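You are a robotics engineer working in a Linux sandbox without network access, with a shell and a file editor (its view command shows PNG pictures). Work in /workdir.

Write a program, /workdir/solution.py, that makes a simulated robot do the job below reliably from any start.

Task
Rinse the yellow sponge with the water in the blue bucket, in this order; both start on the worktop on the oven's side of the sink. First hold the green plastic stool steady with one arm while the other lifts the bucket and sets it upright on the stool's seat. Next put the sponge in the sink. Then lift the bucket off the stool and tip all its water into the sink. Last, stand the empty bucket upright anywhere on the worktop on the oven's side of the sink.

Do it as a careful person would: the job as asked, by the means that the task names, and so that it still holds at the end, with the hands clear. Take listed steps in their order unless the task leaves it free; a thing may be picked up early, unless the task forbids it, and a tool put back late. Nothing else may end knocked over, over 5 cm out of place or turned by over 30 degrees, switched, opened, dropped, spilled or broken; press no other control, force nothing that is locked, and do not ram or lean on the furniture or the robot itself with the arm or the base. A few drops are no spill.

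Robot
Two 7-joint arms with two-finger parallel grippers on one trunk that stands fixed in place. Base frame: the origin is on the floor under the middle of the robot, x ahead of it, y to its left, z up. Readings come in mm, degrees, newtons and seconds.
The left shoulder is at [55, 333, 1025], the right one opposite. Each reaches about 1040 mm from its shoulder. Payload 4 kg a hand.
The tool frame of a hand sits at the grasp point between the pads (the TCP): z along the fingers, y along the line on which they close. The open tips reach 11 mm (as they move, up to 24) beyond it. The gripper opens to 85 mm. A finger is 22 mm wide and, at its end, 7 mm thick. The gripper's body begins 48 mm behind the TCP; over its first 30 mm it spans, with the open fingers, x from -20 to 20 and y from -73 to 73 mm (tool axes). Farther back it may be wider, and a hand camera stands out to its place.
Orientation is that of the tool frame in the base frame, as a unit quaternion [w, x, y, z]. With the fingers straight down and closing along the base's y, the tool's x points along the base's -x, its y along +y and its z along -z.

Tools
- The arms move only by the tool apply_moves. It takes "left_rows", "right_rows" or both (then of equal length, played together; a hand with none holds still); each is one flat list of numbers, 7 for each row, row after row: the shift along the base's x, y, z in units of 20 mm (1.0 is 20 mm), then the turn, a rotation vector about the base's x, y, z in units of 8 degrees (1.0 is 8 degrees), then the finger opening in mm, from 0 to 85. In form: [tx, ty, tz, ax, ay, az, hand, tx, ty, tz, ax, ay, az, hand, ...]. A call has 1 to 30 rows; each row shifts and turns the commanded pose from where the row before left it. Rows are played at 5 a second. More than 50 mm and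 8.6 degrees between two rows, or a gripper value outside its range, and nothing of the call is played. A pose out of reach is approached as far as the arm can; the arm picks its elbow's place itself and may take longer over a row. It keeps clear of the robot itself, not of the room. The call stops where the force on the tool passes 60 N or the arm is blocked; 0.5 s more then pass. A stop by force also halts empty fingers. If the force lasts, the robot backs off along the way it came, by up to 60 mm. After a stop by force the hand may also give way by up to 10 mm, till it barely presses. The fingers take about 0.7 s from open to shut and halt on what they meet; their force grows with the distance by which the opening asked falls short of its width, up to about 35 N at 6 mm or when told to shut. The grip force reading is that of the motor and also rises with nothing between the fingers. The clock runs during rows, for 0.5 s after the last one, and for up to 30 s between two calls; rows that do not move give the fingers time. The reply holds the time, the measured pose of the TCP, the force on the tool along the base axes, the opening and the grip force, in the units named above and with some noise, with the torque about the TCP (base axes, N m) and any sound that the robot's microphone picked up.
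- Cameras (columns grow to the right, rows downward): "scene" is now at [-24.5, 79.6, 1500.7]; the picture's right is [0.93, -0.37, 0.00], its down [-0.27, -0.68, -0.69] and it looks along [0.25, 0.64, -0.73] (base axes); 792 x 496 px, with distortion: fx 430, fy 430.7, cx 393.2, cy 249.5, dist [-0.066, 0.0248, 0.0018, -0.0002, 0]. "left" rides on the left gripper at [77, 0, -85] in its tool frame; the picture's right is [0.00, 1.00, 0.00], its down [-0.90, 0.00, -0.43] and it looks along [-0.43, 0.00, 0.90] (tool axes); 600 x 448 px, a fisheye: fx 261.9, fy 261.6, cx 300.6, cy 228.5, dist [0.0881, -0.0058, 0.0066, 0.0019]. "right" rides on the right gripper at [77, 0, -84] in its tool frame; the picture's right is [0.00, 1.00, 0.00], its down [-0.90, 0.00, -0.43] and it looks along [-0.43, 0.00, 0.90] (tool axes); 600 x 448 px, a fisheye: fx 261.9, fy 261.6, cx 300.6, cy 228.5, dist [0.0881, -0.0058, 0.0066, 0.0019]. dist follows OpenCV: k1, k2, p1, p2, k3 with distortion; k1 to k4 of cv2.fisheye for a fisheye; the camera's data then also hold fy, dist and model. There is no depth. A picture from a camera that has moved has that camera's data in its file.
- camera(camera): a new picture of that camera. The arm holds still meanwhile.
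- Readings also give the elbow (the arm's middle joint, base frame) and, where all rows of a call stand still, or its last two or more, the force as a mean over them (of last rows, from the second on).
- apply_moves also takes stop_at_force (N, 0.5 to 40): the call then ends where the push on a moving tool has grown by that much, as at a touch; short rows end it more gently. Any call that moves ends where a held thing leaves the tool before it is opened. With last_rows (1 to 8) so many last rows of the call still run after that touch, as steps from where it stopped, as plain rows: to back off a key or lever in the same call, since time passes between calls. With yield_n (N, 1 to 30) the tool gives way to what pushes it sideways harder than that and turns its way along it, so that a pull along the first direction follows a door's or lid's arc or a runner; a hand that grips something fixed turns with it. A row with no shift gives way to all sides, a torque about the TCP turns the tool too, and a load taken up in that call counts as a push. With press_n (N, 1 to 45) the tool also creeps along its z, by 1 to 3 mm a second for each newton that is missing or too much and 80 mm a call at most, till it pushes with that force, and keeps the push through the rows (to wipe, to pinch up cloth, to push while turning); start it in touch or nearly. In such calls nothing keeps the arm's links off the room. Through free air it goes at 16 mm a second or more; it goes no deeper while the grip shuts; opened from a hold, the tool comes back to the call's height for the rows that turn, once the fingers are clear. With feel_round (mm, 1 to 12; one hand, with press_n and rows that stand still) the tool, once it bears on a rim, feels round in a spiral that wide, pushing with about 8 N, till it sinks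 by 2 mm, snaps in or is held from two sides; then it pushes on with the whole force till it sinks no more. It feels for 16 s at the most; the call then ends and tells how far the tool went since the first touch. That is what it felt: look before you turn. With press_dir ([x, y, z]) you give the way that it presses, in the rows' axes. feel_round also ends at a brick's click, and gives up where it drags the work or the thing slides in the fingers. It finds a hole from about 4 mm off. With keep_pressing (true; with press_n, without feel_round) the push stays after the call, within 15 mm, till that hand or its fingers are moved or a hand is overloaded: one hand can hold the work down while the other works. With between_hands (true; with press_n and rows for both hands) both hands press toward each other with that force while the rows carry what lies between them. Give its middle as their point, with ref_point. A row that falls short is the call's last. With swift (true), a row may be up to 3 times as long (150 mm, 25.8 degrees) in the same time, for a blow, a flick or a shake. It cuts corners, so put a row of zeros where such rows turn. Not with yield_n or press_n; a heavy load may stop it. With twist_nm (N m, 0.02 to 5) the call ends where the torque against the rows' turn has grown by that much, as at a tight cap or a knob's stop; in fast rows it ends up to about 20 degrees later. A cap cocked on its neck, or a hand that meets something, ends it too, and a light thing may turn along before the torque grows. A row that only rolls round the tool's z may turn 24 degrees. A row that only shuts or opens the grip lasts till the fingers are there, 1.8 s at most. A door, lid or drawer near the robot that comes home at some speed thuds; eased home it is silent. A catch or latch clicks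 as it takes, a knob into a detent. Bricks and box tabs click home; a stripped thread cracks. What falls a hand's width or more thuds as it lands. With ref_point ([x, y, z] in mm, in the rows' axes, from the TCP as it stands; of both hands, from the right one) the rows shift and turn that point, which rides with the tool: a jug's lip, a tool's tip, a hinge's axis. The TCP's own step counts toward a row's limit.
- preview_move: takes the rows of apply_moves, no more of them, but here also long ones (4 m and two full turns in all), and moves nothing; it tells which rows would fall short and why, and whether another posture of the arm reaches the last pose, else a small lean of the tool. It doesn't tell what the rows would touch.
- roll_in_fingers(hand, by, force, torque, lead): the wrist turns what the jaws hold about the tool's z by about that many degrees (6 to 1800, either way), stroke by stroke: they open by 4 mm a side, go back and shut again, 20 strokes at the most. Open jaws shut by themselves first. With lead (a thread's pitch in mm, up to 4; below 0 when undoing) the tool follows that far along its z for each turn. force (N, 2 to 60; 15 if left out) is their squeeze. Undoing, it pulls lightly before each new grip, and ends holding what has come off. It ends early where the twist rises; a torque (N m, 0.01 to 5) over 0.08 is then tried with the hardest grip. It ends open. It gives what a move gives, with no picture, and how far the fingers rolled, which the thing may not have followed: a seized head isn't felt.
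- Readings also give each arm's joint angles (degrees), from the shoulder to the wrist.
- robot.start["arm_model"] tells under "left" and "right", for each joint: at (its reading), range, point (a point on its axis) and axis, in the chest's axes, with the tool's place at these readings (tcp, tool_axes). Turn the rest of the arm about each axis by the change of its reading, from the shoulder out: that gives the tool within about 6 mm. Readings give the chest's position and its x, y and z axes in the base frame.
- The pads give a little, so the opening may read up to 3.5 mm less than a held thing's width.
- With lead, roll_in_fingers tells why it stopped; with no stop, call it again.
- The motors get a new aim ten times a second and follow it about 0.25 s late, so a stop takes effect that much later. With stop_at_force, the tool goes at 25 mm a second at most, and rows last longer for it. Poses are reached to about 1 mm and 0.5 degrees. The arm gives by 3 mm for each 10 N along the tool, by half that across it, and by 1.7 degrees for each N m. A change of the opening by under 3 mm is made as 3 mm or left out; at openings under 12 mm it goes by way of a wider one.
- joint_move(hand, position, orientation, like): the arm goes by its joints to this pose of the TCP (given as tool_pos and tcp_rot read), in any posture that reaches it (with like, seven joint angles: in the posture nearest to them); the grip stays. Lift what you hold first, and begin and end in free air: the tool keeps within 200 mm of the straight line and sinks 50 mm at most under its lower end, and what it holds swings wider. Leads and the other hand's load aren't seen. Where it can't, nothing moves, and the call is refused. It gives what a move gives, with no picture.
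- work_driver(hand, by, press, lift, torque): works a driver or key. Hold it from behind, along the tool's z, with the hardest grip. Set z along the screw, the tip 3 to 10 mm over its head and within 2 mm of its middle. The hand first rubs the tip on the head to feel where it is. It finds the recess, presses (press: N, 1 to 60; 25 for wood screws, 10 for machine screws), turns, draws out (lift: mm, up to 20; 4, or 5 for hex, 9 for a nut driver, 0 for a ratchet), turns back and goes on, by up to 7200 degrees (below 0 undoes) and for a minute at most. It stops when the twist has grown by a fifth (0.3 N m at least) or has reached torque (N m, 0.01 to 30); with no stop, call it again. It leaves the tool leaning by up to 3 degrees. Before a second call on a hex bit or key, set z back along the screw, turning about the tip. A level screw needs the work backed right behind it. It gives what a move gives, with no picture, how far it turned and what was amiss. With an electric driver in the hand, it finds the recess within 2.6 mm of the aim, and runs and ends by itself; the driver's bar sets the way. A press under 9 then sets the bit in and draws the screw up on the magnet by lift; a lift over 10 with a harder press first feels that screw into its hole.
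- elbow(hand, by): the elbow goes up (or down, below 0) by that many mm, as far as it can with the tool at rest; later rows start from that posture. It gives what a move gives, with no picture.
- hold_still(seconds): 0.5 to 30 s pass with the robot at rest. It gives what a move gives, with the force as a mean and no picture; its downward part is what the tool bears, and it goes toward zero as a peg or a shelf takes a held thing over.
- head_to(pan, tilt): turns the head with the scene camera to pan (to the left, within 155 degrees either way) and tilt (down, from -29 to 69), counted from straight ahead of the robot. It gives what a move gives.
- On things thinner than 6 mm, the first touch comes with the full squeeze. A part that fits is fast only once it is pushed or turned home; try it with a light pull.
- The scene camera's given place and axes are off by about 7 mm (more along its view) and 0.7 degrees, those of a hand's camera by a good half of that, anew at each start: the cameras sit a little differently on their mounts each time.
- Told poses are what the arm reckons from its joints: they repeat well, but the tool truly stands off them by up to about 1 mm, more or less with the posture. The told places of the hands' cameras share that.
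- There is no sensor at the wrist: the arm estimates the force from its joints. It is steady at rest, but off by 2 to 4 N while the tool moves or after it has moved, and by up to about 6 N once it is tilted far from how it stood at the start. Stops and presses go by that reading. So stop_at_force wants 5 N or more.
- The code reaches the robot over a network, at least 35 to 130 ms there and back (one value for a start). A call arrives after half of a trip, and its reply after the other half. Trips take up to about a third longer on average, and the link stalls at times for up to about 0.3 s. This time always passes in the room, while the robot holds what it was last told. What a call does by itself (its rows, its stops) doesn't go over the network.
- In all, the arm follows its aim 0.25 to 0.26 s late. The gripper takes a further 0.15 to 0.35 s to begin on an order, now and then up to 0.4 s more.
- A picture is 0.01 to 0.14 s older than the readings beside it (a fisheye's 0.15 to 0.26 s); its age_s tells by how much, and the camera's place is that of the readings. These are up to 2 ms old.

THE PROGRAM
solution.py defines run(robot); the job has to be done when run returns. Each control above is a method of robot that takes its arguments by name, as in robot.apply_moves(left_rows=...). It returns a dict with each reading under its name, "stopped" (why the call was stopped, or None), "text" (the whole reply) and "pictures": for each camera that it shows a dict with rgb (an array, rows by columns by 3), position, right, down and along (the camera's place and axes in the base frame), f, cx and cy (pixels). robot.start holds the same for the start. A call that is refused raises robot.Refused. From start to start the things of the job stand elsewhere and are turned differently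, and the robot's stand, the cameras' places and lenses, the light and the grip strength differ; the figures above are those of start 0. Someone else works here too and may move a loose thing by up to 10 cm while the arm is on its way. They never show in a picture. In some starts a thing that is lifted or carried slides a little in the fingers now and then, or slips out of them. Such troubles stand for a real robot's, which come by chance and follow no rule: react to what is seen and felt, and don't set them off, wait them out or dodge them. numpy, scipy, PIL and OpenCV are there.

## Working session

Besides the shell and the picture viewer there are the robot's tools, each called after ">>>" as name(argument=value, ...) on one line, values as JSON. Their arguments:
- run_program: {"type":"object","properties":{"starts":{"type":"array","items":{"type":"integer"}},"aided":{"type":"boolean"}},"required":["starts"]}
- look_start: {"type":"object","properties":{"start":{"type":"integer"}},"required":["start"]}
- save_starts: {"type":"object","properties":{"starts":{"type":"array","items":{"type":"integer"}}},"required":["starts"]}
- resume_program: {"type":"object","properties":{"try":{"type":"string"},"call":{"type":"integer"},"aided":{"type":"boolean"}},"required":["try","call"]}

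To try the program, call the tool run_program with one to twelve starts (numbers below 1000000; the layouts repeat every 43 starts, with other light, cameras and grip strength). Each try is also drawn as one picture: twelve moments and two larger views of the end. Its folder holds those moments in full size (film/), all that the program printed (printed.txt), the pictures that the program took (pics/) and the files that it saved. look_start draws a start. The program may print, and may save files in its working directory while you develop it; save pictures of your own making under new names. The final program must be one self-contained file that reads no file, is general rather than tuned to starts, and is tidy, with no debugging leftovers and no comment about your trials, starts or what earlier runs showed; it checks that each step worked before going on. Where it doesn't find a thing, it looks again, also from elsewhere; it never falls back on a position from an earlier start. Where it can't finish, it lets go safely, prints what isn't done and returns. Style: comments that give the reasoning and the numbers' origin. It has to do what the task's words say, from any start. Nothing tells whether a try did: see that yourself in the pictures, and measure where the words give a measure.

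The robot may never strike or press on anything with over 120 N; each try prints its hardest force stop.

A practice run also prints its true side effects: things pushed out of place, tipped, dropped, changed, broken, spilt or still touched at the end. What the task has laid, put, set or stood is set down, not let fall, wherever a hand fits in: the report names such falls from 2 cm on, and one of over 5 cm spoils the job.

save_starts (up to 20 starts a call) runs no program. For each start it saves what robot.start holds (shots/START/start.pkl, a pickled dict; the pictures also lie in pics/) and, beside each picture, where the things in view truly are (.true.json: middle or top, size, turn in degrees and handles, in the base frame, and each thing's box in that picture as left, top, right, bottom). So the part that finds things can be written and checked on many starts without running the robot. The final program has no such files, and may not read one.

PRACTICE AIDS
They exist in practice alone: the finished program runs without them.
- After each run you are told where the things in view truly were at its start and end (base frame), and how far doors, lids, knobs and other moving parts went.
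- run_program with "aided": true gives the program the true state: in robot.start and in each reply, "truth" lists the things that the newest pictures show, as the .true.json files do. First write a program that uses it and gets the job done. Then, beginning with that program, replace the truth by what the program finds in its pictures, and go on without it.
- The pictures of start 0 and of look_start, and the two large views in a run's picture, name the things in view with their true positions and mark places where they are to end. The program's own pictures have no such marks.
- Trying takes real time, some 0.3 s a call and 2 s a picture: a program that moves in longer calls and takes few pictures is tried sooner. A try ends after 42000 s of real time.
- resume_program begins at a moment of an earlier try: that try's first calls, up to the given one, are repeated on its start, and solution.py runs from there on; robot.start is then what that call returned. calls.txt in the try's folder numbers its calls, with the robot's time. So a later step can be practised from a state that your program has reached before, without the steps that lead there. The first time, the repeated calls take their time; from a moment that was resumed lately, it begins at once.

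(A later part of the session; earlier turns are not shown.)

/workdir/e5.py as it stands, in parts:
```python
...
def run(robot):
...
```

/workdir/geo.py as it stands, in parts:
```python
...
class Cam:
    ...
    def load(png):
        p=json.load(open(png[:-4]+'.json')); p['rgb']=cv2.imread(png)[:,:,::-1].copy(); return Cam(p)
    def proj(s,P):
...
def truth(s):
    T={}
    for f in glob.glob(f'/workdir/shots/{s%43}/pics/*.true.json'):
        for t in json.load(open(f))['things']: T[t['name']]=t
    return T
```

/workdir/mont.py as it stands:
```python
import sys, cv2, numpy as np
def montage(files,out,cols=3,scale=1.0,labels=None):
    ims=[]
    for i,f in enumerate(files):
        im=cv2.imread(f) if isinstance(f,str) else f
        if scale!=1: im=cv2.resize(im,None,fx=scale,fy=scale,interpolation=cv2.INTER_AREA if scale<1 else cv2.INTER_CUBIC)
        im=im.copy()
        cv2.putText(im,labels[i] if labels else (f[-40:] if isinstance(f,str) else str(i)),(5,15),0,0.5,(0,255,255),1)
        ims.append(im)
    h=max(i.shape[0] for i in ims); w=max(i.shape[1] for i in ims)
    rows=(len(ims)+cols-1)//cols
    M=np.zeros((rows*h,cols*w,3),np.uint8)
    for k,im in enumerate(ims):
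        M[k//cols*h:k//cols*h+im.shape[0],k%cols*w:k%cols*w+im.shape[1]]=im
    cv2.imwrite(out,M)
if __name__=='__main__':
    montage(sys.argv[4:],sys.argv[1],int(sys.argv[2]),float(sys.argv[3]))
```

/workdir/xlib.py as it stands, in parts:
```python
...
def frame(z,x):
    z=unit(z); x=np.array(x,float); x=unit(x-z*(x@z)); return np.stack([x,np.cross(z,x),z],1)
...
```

View /workdir/v/a.png

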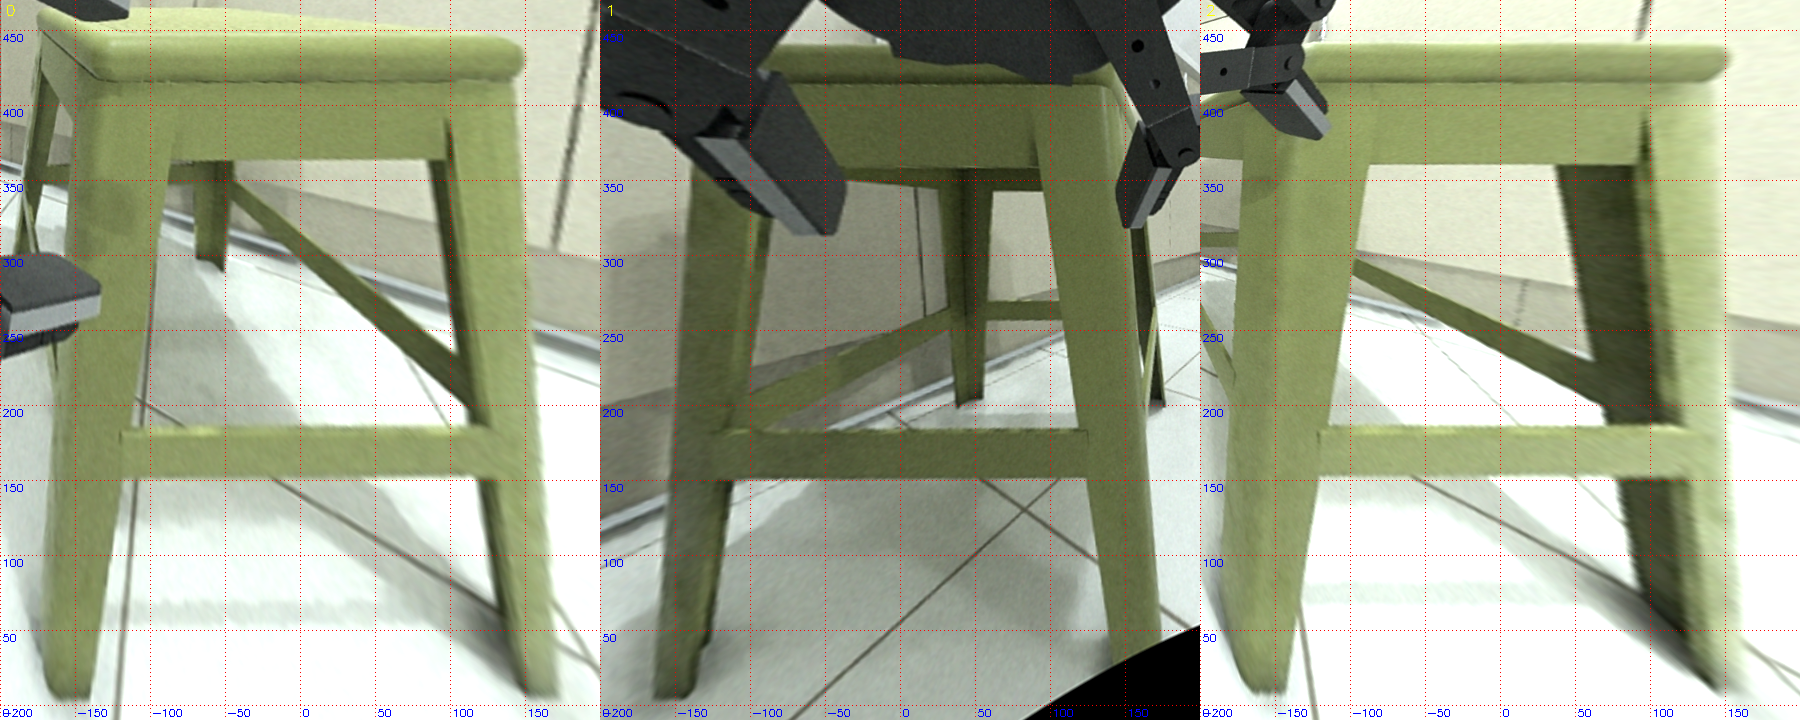

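```bash
cd /workdir
mkdir -p src; cat > src/10_arms.py <<'E'
import numpy as np
import cv2
from scipy import ndimage
from scipy.optimize import least_squares, minimize
from scipy.spatial.transform import Rotation

# ----------------------------------------------------------------------------
# Small geometry helpers. Lengths are in mm and angles in radians; all of them
# work on stacks of vectors or matrices.
# ----------------------------------------------------------------------------
DEG = np.pi / 180
UP = np.array([0.0, 0.0, 1.0])


def turn(axis, angle):
    """Rotation matrices about the x (0), y (1) or z (2) axis."""
    i, j = (axis + 1) % 3, (axis + 2) % 3
    R = np.zeros(np.shape(angle) + (3, 3))
    R[..., axis, axis] = 1
    R[..., i, i] = R[..., j, j] = np.cos(angle)
    R[..., j, i] = np.sin(angle)
    R[..., i, j] = -R[..., j, i]
    return R


def rot_y(angle):
    return turn(1, angle)


def rot_z(angle):
    return turn(2, angle)


def inverse(R):
    return np.swapaxes(R, -1, -2)


def apply(R, v):
    return (R @ np.asarray(v, float)[..., None])[..., 0]


def length(v):
    return np.sqrt(np.einsum("...i,...i", v, v))


def unit(v):
    v = np.asarray(v, float)
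    return v / np.maximum(length(v), 1e-9)[..., None]


def wrap(angle, period=2 * np.pi):
    return (angle + period / 2) % period - period / 2


def vec(x, y, z):
    return np.stack(np.broadcast_arrays(x, y, z), -1).astype(float)


def ring(radius, z, count):
    a = np.arange(count) * 2 * np.pi / count
    return vec(radius * np.cos(a), radius * np.sin(a), z)


def axes_from(z, x):
    """The frame with this z axis whose x axis lies nearest to the given one."""
    z = unit(z)
    x = unit(x - z * np.sum(x * z, -1, keepdims=True))
    return np.stack([x, np.cross(z, x), z], -1)


# ----------------------------------------------------------------------------
# The arms. Link lengths, offsets and ranges are those of
# robot.start["arm_model"], turned back to the zero posture.
# ----------------------------------------------------------------------------
UPPER_ARM, FOREARM, HAND = 420.8, 314.4, 309.5
Q_LOW = np.array([-175, -126, -175, 2, -175, -117, -175]) * DEG
Q_HIGH = np.array([175, 126, 175, 145, 175, 117, 175]) * DEG
HALF_TURN = np.diag([-1.0, -1.0, 1.0])

# Spheres that cover the links, as seen in the cameras: (distance along the
# link, radius) for the arm and (x, y, z, radius) in the tool frame for the hand.
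UPPER_SPHERES = np.array([[90, 60], [150, 52], [210, 48], [270, 52], [335, 60], [421, 70]], float)
FORE_SPHERES = np.array([[75, 58], [130, 48], [180, 42], [225, 42], [265, 48], [314, 55]], float)
HAND_SPHERES = np.array([
    [0, 0, -262, 48], [0, 0, -220, 41], [0, 0, -180, 41], [0, 0, -140, 44], [0, 0, -100, 42],
    [55, 26, -158, 26], [55, -26, -158, 26], [78, 0, -95, 25], [48, 0, -105, 22], [-45, 0, -110, 24],
], float)


def finger_spheres(opening):
    """Pads, links and knuckles; the tips advance by 13 mm as the jaws shut."""
    half, ahead = opening / 2, 13 * (1 - (opening / 85) ** 2)
    one = np.array([[0, half + 5, ahead + 1, 11], [0, half + 7, ahead - 18, 13],
                    [0, 0.85 * half + 19, ahead - 42, 20], [0, 0.45 * half + 33, -70, 24]])
    return np.concatenate([one, one * [1, -1, 1, 1]])


class Arm:
    """Kinematics of one arm; the two are mirror images of each other."""

    def __init__(self, name):
        self.name = name
        self.side = s = 1 if name == "left" else -1
        self.shoulder = np.array([60.0, 330.0 * s, 1024.8])
        self.signs = np.array([-s, 1, s, 1, s, 1, s])

    def links(self, q):
        """Upper-arm, forearm and tool axes, then elbow, wrist and TCP."""
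        a = q * self.signs
        upper = rot_z(a[..., 0]) @ rot_y(a[..., 1])
        twisted = upper @ rot_z(a[..., 2])
        fore = twisted @ rot_y(a[..., 3])
        tool = fore @ rot_z(a[..., 4]) @ rot_y(a[..., 5]) @ rot_z(a[..., 6] + np.pi)
        elbow = self.shoulder + 11.8 * self.side * upper[..., 1] + UPPER_ARM * upper[..., 2]
        wrist = elbow - 12.8 * self.side * twisted[..., 1] + FOREARM * fore[..., 2]
        return upper, fore, tool, elbow, wrist, wrist + HAND * tool[..., 2]

    def pose(self, q):
        links = self.links(q)
        return links[5], links[2]

    def _wrist_angles(self, fore, R, flip):
        M = inverse(fore) @ R @ HALF_TURN
        return (np.arctan2(flip * M[..., 1, 2], flip * M[..., 0, 2]),
                flip * np.arccos(np.clip(M[..., 2, 2], -1, 1)),
                np.arctan2(flip * M[..., 2, 1], -flip * M[..., 2, 0]))

    def with_tool_axes(self, q, R):
        """The same shoulder and elbow, with the wrist bent to give the tool these axes."""
        out = q.copy()
        angles = self._wrist_angles(self.links(q)[1], R, np.where(q[..., 5] < 0, -1, 1))
        out[..., 4:] = np.stack(angles, -1) * self.signs[4:]
        return out

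    def solve(self, p, R, swivel, shoulder_flip, wrist_flip):
        """Joints for a tool pose, and whether they reach it.

        swivel turns the elbow about the shoulder-wrist line (0 is elbow up).
        The 12 mm link offsets are worked in by iteration.
        """
        wrist, offset = p - HAND * R[..., 2], 0.0
        for _ in range(4):
            span = wrist - self.shoulder - offset
            dist = length(span)
            n = span / dist[..., None]
            top = unit(UP - n * n[..., 2:])
            out = top * np.cos(swivel)[..., None] + np.cross(n, top) * np.sin(swivel)[..., None]
            c = np.clip((UPPER_ARM ** 2 + dist ** 2 - FOREARM ** 2) / (2 * UPPER_ARM * dist), -1, 1)
            u = n * c[..., None] + out * np.sqrt(1 - c * c)[..., None]
            a1 = np.arctan2(shoulder_flip * u[..., 1], shoulder_flip * u[..., 0])
            a2 = shoulder_flip * np.arccos(np.clip(u[..., 2], -1, 1))
            upper = rot_z(a1) @ rot_y(a2)
            f = apply(inverse(upper), unit(span - UPPER_ARM * u))
            a3, a4 = np.arctan2(f[..., 1], f[..., 0]), np.arccos(np.clip(f[..., 2], -1, 1))
            twisted = upper @ rot_z(a3)
            before, offset = offset, self.side * (11.8 * upper[..., 1] - 12.8 * twisted[..., 1])
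        q = np.stack([a1, a2, a3, a4, *self._wrist_angles(twisted @ rot_y(a4), R, wrist_flip)], -1)
        return q * self.signs, (length(offset - before) < 1.5) & (c < 1)

    def swivel(self, q):
        upper, fore = self.links(q)[:2]
        n = unit(UPPER_ARM * upper[..., 2] + FOREARM * fore[..., 2])
        top = unit(UP - n * n[..., 2:])
        return np.arctan2(np.sum(upper[..., 2] * np.cross(n, top), -1), np.sum(upper[..., 2] * top, -1))

    def spheres(self, q, opening):
        """Centres and radii: 6 on the upper arm, 6 on the forearm, 10 on the hand, 8 on the fingers."""
        upper, fore, tool, elbow, _, tcp = self.links(q)
        hand = np.concatenate([HAND_SPHERES, finger_spheres(opening)])
        centres = np.concatenate([
            self.shoulder + 6 * self.side * upper[..., None, :, 1] + UPPER_SPHERES[:, :1] * upper[..., None, :, 2],
            elbow[..., None, :] + FORE_SPHERES[:, :1] * fore[..., None, :, 2]
            - 12.8 * self.side * fore[..., None, :, 1],
            tcp[..., None, :] + hand[:, :3] @ inverse(tool)], -2)
        return centres, np.concatenate([UPPER_SPHERES[:, 1], FORE_SPHERES[:, 1], hand[:, 3]])


def joint_room(q):
    return np.minimum(q - Q_LOW, Q_HIGH - q).min(-1)


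ARMS = {name: Arm(name) for name in ("left", "right")}
E
cat > ov.py <<'E'
import sys,pickle
exec(open('src/10_arms.py').read())
from geo import *
from mont import montage
def kframe(s):
    T=truth(s)
    if 'sink bowl inside' in T: k=T['sink bowl inside']; return np.r_[k['top'][:2],0.],np.radians(k['yaw'])
    return {7:(np.array([772,793,0.]),0.),28:(np.array([793,-322,0.]),-np.pi/2)}[s%43]
def circ(im,c,C,r,col):
    for p,rr in zip(C,r):
        d=p-c.p; 
        if d@c.R[2]<80: continue
        F=axes_from(d,np.array([.3,.2,1.])); L=length(d); k=np.sqrt(max(1-(rr/L)**2,0.01))
        P=c.p+d*k*k+ring(rr*k,0,24)@F.T
        if ((P-c.p)@c.R[2]).min()<.45*length(P-c.p).max(): continue
        cv2.polylines(im,[c.proj(P).round().astype(np.int32)],True,col,1)
def seg(im,c,a,b,col):
    P=np.linspace(a,b,60); ok=unit(P-c.p)@c.R[2]>(.2 if c.fish else .6)
    for u in c.proj(P[ok]) if ok.any() else []: cv2.circle(im,tuple(int(v) for v in u.round()),1,col,-1)
def box(im,c,lo,hi,o=np.zeros(3),R=np.eye(3),col=(0,255,0)):
    import itertools
    V=[np.array(v) for v in itertools.product(*zip(lo,hi))]
    for i,a in enumerate(V):
        for b in V[:i]:
            if (a!=b).sum()==1: seg(im,c,R@a+o,R@b+o,col)
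if __name__=='__main__':
    ims=[]
    for s,cn in ((2,'scene'),(8,'scene'),(29,'scene'),(3,'scene')):
        d=pickle.load(open(f'shots/{s}/start.pkl','rb')); c=Cam(d['pictures'][cn]); im=c.rgb[:,:,::-1].copy()
        for h,A in ARMS.items(): circ(im,c,*A.spheres(np.radians(d[h+'_joint angles']),85),(0,0,255))
        o,a=kframe(s); R=rot_z(a)
        box(im,c,[-80,-460,690],[160,460,740],col=(255,0,0))
        box(im,c,[-957,-303,870],[1200,293,910],o,R)
        box(im,c,[-218,-173,740],[218,173,910],o,R,(0,255,255))
        box(im,c,[-1900,-460,0],[-1020,293,1300],o,R,(255,0,255))
        t=np.linspace(0,np.pi,9); P=np.r_[vec(0,235,np.arange(930,1160,30)),vec(0,140+95*np.cos(t),1160+95*np.sin(t))]
        circ(im,c,P@R.T+o,[14]*len(P),(255,255,0))
        ims.append(im)
    montage(ims,'v/a.png',2,1.2)
E
python3 ov.py
```

```text
(no output)
```

View /workdir/v/a.png

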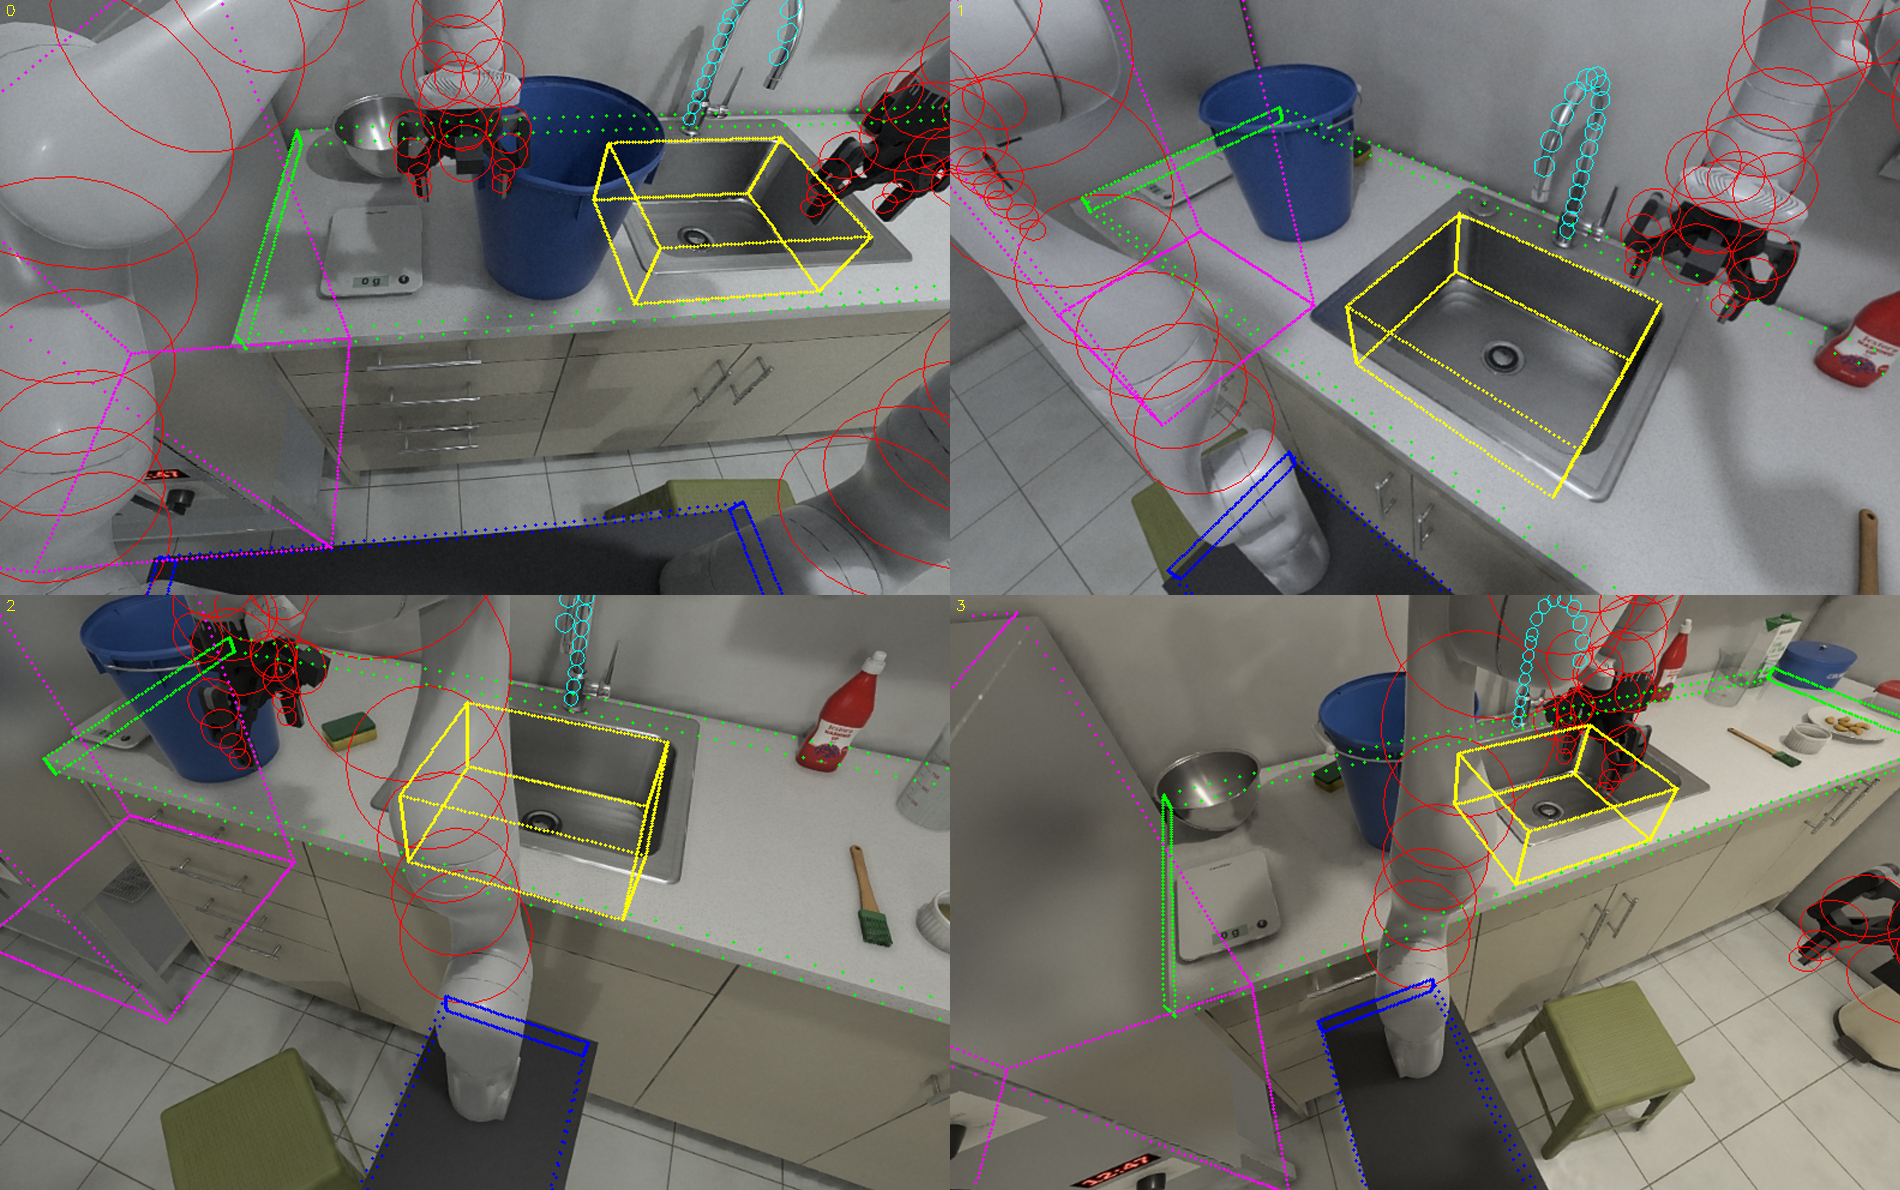

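```bash
cd /workdir; sed -i 's/, \[-45, 0, -110, 24\],/,/; s/6 on the forearm, 10 on the hand/6 on the forearm, 9 on the hand/' src/10_arms.py; cat > rect.py <<'E'
from ov import *
def rect(c,P):
    Q=P.reshape(-1,3); uv=c.proj(Q).reshape(P.shape[:2]+(2,)).astype(np.float32)
    ok=(unit(Q-c.p)@c.R[2]>(.45 if c.fish else .6)).reshape(P.shape[:2])
    h,w=c.rgb.shape[:2]; ok&=(uv[...,0]>1)&(uv[...,0]<w-2)&(uv[...,1]>1)&(uv[...,1]<h-2)
    return cv2.remap(np.ascontiguousarray(c.rgb[:,:,::-1]),uv[...,0],uv[...,1],cv2.INTER_LINEAR),ok
def grid(im,x0,y1,sc,step,col=(0,0,255)):
    h,w=im.shape[:2]
    for x in range(int(np.ceil(x0/step))*step,int(x0+w/sc),step):
        X=int((x-x0)*sc); im[::6,X]=col; cv2.putText(im,str(x),(X+2,h-4),0,.35,(0,255,255),1)
    for y in range(int(y1//step)*step,int(y1-h/sc),-step):
        Y=int((y1-y)*sc); im[Y,::6]=col; cv2.putText(im,str(y),(2,Y+11),0,.35,(0,255,255),1)
    return im
if __name__=='__main__':
    sc=.75; u,v=np.meshgrid(np.arange(-1100,1300,1/sc),np.arange(400,-400,-1/sc)); S=[]
    for s in range(43):
        d=pickle.load(open(f'shots/{s}/start.pkl','rb')); o,a=kframe(s)
        im,ok=rect(Cam(d['pictures']['scene']),vec(u,v,910)@rot_z(a).T+o); im=im.astype(np.float16); im[~ok]=np.nan; S.append(im)
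    S=np.array(S); M=np.zeros(S.shape[1:],np.uint8)
    import warnings; warnings.simplefilter('ignore')
    S.sort(0); n=np.isfinite(S).sum(0); M=np.nan_to_num(np.take_along_axis(S,np.maximum(n*6//10,0)[None],0)[0]).astype(np.uint8)
    top=grid(M,-1100,400,sc,100)
    c=Cam.load('runs/010_start36/pics/007_right.png'); u,z=np.meshgrid(np.arange(-1100,1300,1/sc),np.arange(1700,900,-1/sc))
    ims=[top]
    ims.append(grid(rect(c,vec(u,100,z)+[622,793,0])[0],-1100,1700,sc,100))
    montage(ims,'v/a.png',1)
E
python3 rect.py; ls runs/005_start1/pics | head -3
```

```text
ls: cannot access 'runs/005_start1/pics': No such file or directory
```

View /workdir/v/a.png

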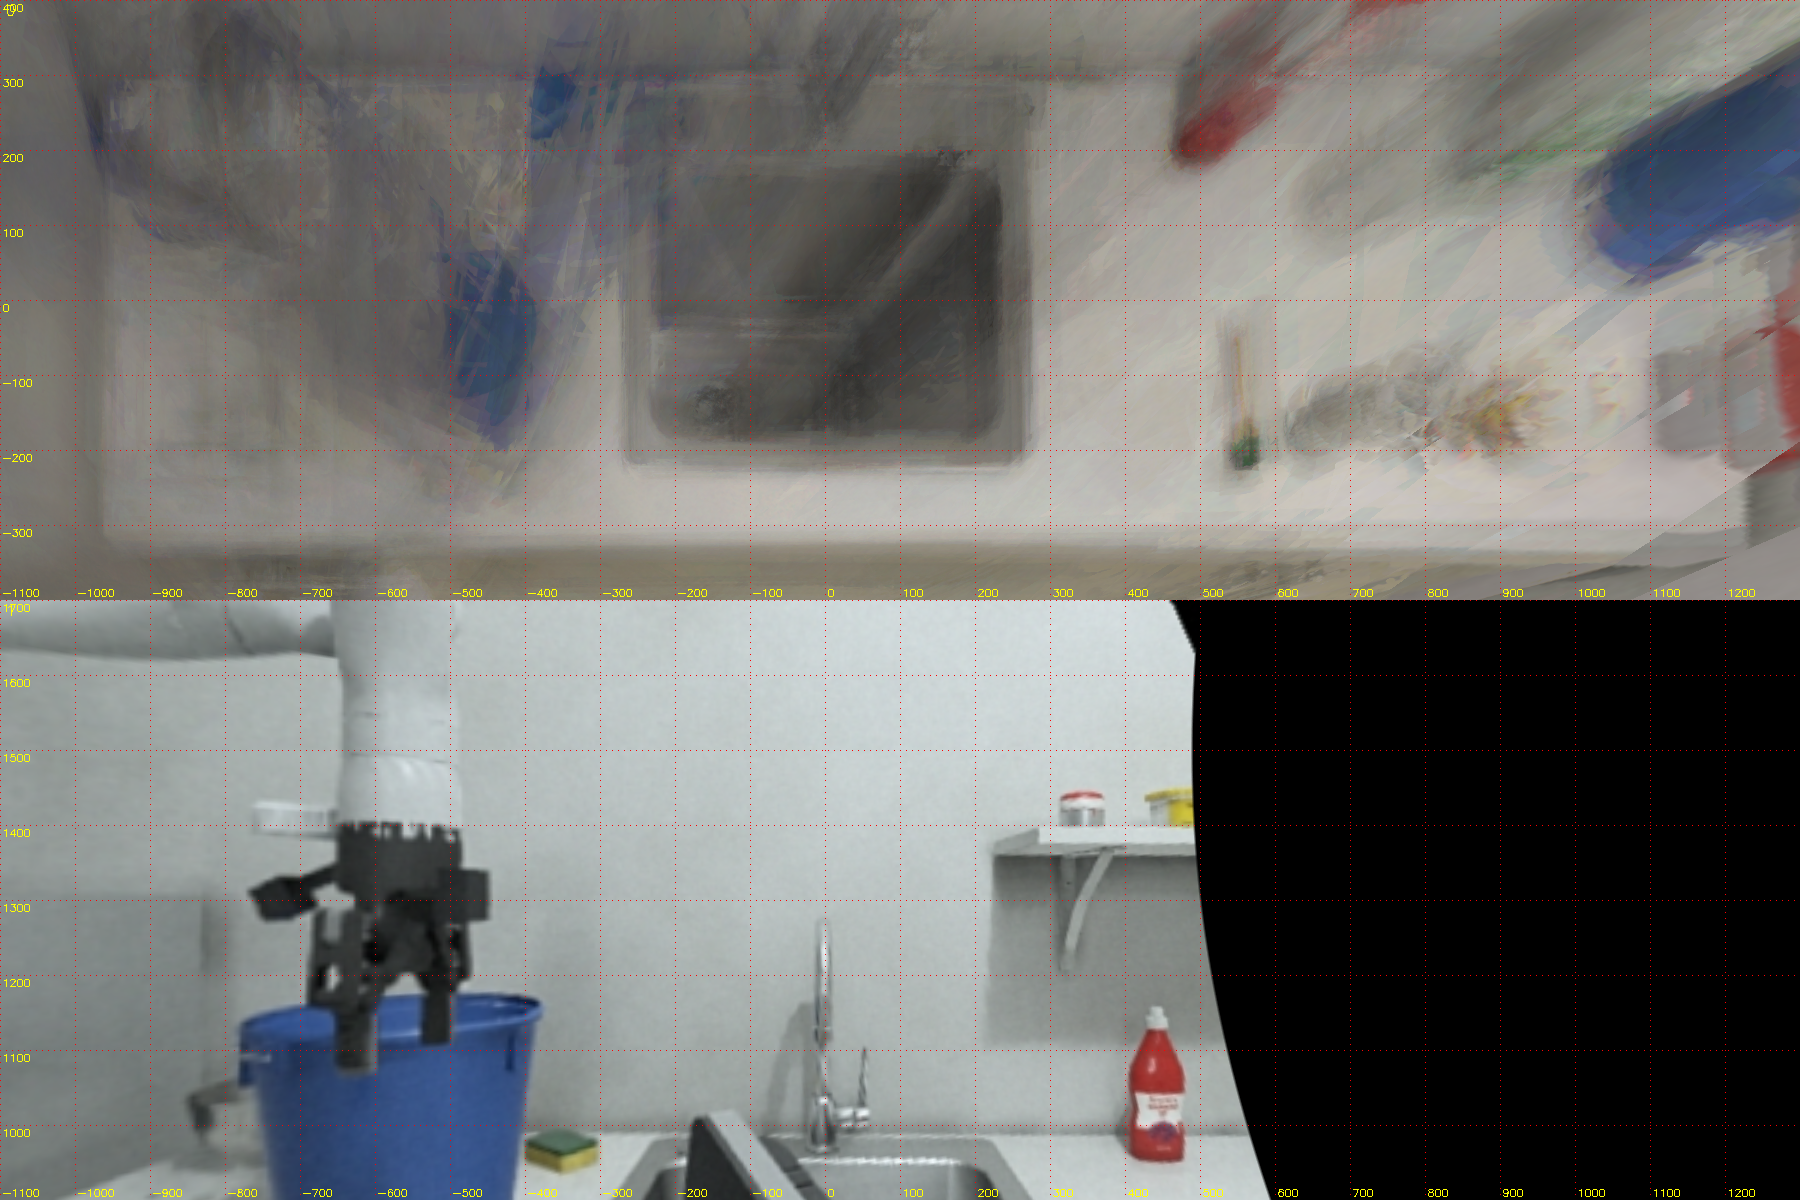

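```bash
cd /workdir; sed -i 's/\[48, 0, -105, 22\],$/[48, 0, -105, 22], [-45, 0, -100, 22],/; s/6 on the forearm, 9 on the hand/6 on the forearm, 10 on the hand/' src/10_arms.py
cat > src/20_room.py <<'E'


# ----------------------------------------------------------------------------
# Shapes of the things, measured in rectified camera pictures. Where they stand
# is found anew in every run.
# ----------------------------------------------------------------------------
WORKTOP_Z, SINK_FLOOR_Z, SEAT_Z = 910.0, 740.0, 450.0
SINK_HALF = np.array([222.0, 176.0])            # the bowl's opening
BUCKET_HEIGHT, RIM_RADIUS, BASE_RADIUS = 265.0, 142.0, 100.0
SEAT_HALF = 143.0
SPONGE_SIZE = np.array([90.0, 60.0, 30.0])


def leg_half_width(z):
    """Half the stool's width over its splayed legs, at height z."""
    return 178 - 0.092 * z


def with_radius(points, radius):
    return np.c_[points, np.full(len(points), float(radius))]


# The bucket as spheres, from the middle of its base. The top ring takes in the bail.
BUCKET_TOP = np.concatenate([with_radius(ring(130, 245, 24), 26), with_radius(ring(72, 195, 10), 60),
                             [[0, 0, 130, 118]]])
BUCKET_SPHERES = np.concatenate([BUCKET_TOP, with_radius(ring(62, 55, 9), 48), with_radius(ring(88, 12, 16), 15)])


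class Place:
    """A position and a heading on the floor plan."""

    def __init__(self, x, y, yaw=0.0):
        self.origin, self.yaw = np.array([x, y, 0.0]), float(yaw)
        self.axes = rot_z(self.yaw)

    def to_base(self, points):
        return np.asarray(points, float) @ self.axes.T + self.origin

    def to_local(self, points):
        return (points - self.origin) @ self.axes

    def gap(self, other):
        return float(length(self.origin - other.origin))


def boxes(*rows):
    """Rows of (low corner, high corner, rounding radius)."""
    return np.array([[*low, *high, radius] for low, high, radius in rows], float)


ROBOT_BOXES = boxes(
    ((-80, -457, 690), (160, 457, 740), 0),         # mounting plate
    ((0, 0, 0), (0, 0, 640), 90),                   # column
    ((-200, -200, 0), (200, 200, 140), 0),          # its foot
    ((-55, 0, 740), (-55, 0, 1420), 28),            # mast
    ((-45, 0, 1520), (-45, 0, 1540), 100))          # head, at any pan

# The kitchen's frame: origin under the middle of the sink, x to the right along
# the worktop, y towards the wall.
COUNTER_BOXES = boxes(
    ((-958, -303, 0), (-222, 400, 913), 0), ((222, -303, 0), (1240, 400, 913), 0),
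    ((-222, -303, 0), (222, -176, 913), 0), ((-222, 176, 0), (222, 400, 913), 0),
    ((-958, -322, 0), (1240, 400, 740), 0), ((-958, -322, 0), (-500, 400, 820), 0))  # sink floor, handles
KITCHEN_BOXES = boxes(
    ((-2500, 293, 0), (2500, 900, 2500), 0), ((1240, -2500, 0), (2000, 900, 2500), 0),  # walls
    ((-2000, -520, 0), (-1010, 400, 1310), 0),      # oven with its handles
    ((270, 80, 1350), (1300, 400, 1650), 0), ((340, 130, 1190), (430, 400, 1350), 0),   # shelf, bracket
    ((440, -260, 910), (1240, 400, 980), 0), ((440, 30, 910), (1240, 400, 1180), 0),    # things right of the sink
    ((-958, -30, 910), (-680, 400, 1030), 0), ((-958, -303, 910), (-720, 400, 935), 0),  # bowl, scale
    ((-10, 225, 910), (65, 245, 1050), 22))         # tap body and lever
_arc = np.linspace(0, np.pi, 13)
TAP_SPHERES = with_radius(np.concatenate([
    vec(0, 235, np.arange(1060, 1160, 25)), vec(0, 140 + 95 * np.cos(_arc), 1160 + 95 * np.sin(_arc)),
    [[0, 45, 1142]]]), 18)
STOOL_BOXES = boxes(((-128, -128, 350), (128, 128, 432), 18), ((-145, -145, 200), (145, 145, 330), 15),
                    ((-165, -165, 0), (165, 165, 190), 15))
ORIGIN = Place(0, 0)


class Solid:
    """An obstacle: rounded boxes and spheres in the frame of a Place."""

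    def __init__(self, place, box_rows=(), spheres=None):
        self.place, self.boxes, self.spheres = place, np.float32(box_rows), spheres

    def distance(self, points):
        p = self.place.to_local(points).reshape(-1, 3).astype(np.float32)
        best = np.full(len(p), 1e4, np.float32)
        x, y, z = np.ascontiguousarray(p.T)
        for x0, y0, z0, x1, y1, z1, radius in self.boxes:
            d2 = (x - x.clip(x0, x1)) ** 2 + (y - y.clip(y0, y1)) ** 2 + (z - z.clip(z0, z1)) ** 2
            np.minimum(best, np.sqrt(d2) - radius, out=best)
        if self.spheres is not None:
            c, r = np.float32(self.spheres[:, :3]), np.float32(self.spheres[:, 3:])
            d2 = (c * c).sum(1)[:, None] - 2 * c @ p.T + (p * p).sum(1)
            np.minimum(best, (np.sqrt(np.abs(d2)) - r).min(0), out=best)
        return best.reshape(points.shape[:-1])


def arm_base(arm):
    x, y, z = arm.shoulder
    return Solid(ORIGIN, boxes(((x, y, 740), (x, y, z - 40), 50), ((x, y, z), (x, y, z), 66)))


def arm_solid(arm, q, opening):
    centres, radii = arm.spheres(q, opening)
    return Solid(ORIGIN, arm_base(arm).boxes, np.c_[centres, radii])


def standing_bucket(place, z, spare=0.0):
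    """The bucket as an obstacle, spare mm wider all round but no higher."""
    rows = [with_radius(ring(122 + spare, z + 240, 30), 28), with_radius(ring(70, z + 205, 10), 62),
            with_radius(ring(60 + spare, z + 150, 12), 68), with_radius(ring(55 + spare, z + 55, 10), 55)]
    return Solid(place, spheres=np.concatenate(rows))


def fixed_solids(kitchen):
    return {"robot": Solid(ORIGIN, ROBOT_BOXES), "counter": Solid(kitchen, COUNTER_BOXES),
            "kitchen": Solid(kitchen, KITCHEN_BOXES, TAP_SPHERES)}


class Mover:
    """One arm, with what it holds, among obstacles: tells how much room a posture has.

    load: spheres in the tool frame. touches: the solids that the fingers may touch.
    """
    MM_PER_JOINT_RADIAN = 5 / DEG       # a joint 6 degrees from its end counts like 30 mm of room

    def __init__(self, arm, solids, opening, load=None, touches=()):
        self.arm, self.solids, self.opening, self.load, self.touches = arm, solids, opening, load, touches
        self.base = arm_base(arm)

    def room(self, q):
        flat = q.reshape(-1, 7)
        parts = [self._room(flat[i:i + 400]) for i in range(0, len(flat), 400)]
        return np.concatenate(parts or [[]]).reshape(q.shape[:-1])

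    def _room(self, q):
        centres, radii = self.arm.spheres(q, self.opening)
        if self.load is not None:
            p, R = self.arm.pose(q)
            centres = np.concatenate([centres, p[:, None] + self.load[:, :3] @ inverse(R)], 1)
            radii = np.r_[radii, self.load[:, 3]]
        room = joint_room(q) * self.MM_PER_JOINT_RADIAN
        for name, solid in self.solids.items():
            gaps = solid.distance(centres) - radii
            if name in self.touches:
                gaps[:, 22:30] = np.inf
            room = np.minimum(room, gaps.min(1))
        room = np.minimum(room, (self.base.distance(centres[:, 6:]) - radii[6:]).min(1))
        # The hand against its own upper arm, and the load against the forearm too.
        for own, first in ((slice(0, 5), 13), (slice(5, 11), 30)):
            if first < len(radii):
                gaps = length(centres[:, own, None] - centres[:, None, first:]) - radii[own, None] - radii[first:]
                room = np.minimum(room, gaps.min((1, 2)))
        return room
E
cat > dev.py <<'E'
import glob,pickle,time,json
for f in sorted(glob.glob('/workdir/src/*.py')): exec(compile(open(f).read(),f,'exec'))
from geo import truth
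np.set_printoptions(precision=0,suppress=True,linewidth=170)
def true_places(s):
    T=truth(s); s%=43
    if 'sink bowl inside' in T: k=T['sink bowl inside']; K=Place(*k['top'][:2],k['yaw']*DEG)
    else: K={7:Place(772,793,0),28:Place(793,-322,-np.pi/2)}[s]
    st=T['plastic stool']; b=T['bucket']
    return K,Place(*st['centre'][:2],st['yaw']*DEG),Place(*b['centre'][:2],(b['yaw']-90)*DEG)
FAM={s:'B' for s in (1,5,8,13,15,21,27,31,37)}|{s:'C' for s in (2,4,28,30,41)}|{29:'E'}|{s:'D' for s in (9,10,16,18,20,23,24,35,38,42)}
fam=lambda s:FAM.get(s%43,'A')
E
cat > t1.py <<'E'
from dev import *
rng=np.random.default_rng(0)
def leg(stool,N):
    face=stool.yaw+rng.integers(4,size=N)*np.pi/2; side=rng.choice([-1,1],N); z=rng.uniform(270,320,N); pitch=rng.uniform(20,65,N)*DEG; flip=rng.choice([-1,1],N)
    F=rot_z(face); hw=leg_half_width(z); p=stool.origin+apply(F,vec(hw-8,side*(hw-25),z))
    zz=apply(F,vec(-np.cos(pitch),0,-np.sin(pitch))); R=axes_from(zz,flip[:,None]*UP); return p,R
def press(stool,N):
    a=rng.uniform(-130,130,(N,2)); a[:,0]=130; F=rot_z(stool.yaw+rng.integers(4,size=N)*np.pi/2)
    t=stool.origin+apply(F,vec(a[:,0],a[:,1],455)); az=rng.uniform(-np.pi,np.pi,N); el=rng.uniform(10,80,N)*DEG
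    zz=vec(np.cos(az)*np.cos(el),np.sin(az)*np.cos(el),-np.sin(el)); R=axes_from(zz,rng.normal(size=(N,3))); return t-zz*22,R
for s in range(43):
    K,st,b=true_places(s); out=[]
    if fam(s) in 'AD' and s>12: continue
    for h,A in ARMS.items():
        S=fixed_solids(K); S['stool']=Solid(st,STOOL_BOXES); S['base']=arm_base(ARMS['left' if h=='right' else 'right']); S['b']=standing_bucket(st,450)
        for f,w in ((leg,85),(press,0)):
            N=100000; p,R=f(st,N); k=length(p-HAND*R[...,2]-A.shoulder)<735; p,R=p[k],R[k]; p=np.repeat(p,max(1,20000//max(len(p),1)),0)[:20000]; R=np.repeat(R,max(1,20000//max(len(R),1)),0)[:20000]; N=len(p)
            if N==0: out.append('  --'); continue
            q,ok=A.solve(p,R,rng.uniform(-2,2,N),rng.choice([-1,1],N),rng.choice([-1,1],N)); ok&=joint_room(q)>0
            r=Mover(A,S,w,touches=('stool',)).room(q[ok]); out.append('%4d'%r.max() if len(r) else '   x')
    print(s,fam(s),st.origin[:2],'left leg/press',out[:2],'right',out[2:])
E
time python3 t1.py
```

```text
0 A [555. 163.] left leg/press ['  16', '  69'] right ['  25', '  73']
1 B [ 14. 598.] left leg/press ['  24', '  71'] right ['  --', '  43']
2 C [ 140. -613.] left leg/press ['  --', '  63'] right ['  27', '  71']
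3 A [579. 255.] left leg/press ['  15', '  68'] right ['  26', '  73']
4 C [ 263. -449.] left leg/press ['  24', '  71'] right ['  27', '  75']
5 B [125. 613.] left leg/press ['  25', '  73'] right ['  --', '   2']
6 A [434. 242.] left leg/press ['  16', '  71'] right ['  24', '  74']
7 A [494.  69.] left leg/press ['   5', '  54'] right ['  23', '  72']
8 B [ 34. 665.] left leg/press ['  17', '  74'] right ['  --', ' -23']
9 D [ 414. -240.] left leg/press ['  26', '  67'] right ['  23', '  74']
10 D [479. -85.] left leg/press ['  14', '  42'] right ['  27', '  70']
11 A [492. 181.] left leg/press ['   8', '  65'] right ['  24', '  71']
12 A [392. 209.] left leg/press ['   4', '  71'] right ['  24', '  74']
13 B [  5. 676.] left leg/press ['  26', '  73'] right ['  --', '  -9']
15 B [-10. 630.] left leg/press ['  25', '  69'] right ['  --', '  12']
21 B [  6. 578.] left leg/press ['  24', '  73'] right [' -48', '  33']
27 B [ 70. 570.] left leg/press ['  25', '  74'] right ['  --', '  24']
28 C [ 316. -356.] left leg/press ['   1', '  72'] right ['  25', '  71']
29 E [ 480. -177.] left leg/press ['  21', '  76'] right ['  11', '  72']
30 C [ 228. -527.] left leg/press ['  14', '  64'] right ['  23', '  75']
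31 B [ -4. 621.] left leg/press ['  25', '  70'] right ['  --', '  19']
37 B [ 35. 604.] left leg/press ['  23', '  73'] right ['  --', '  37']
41 C [ 277. -419.] left leg/press ['  18', '  61'] right ['  20', '  75']
real	0m16.643s
user	0m31.626s
sys	0m0.730s
```

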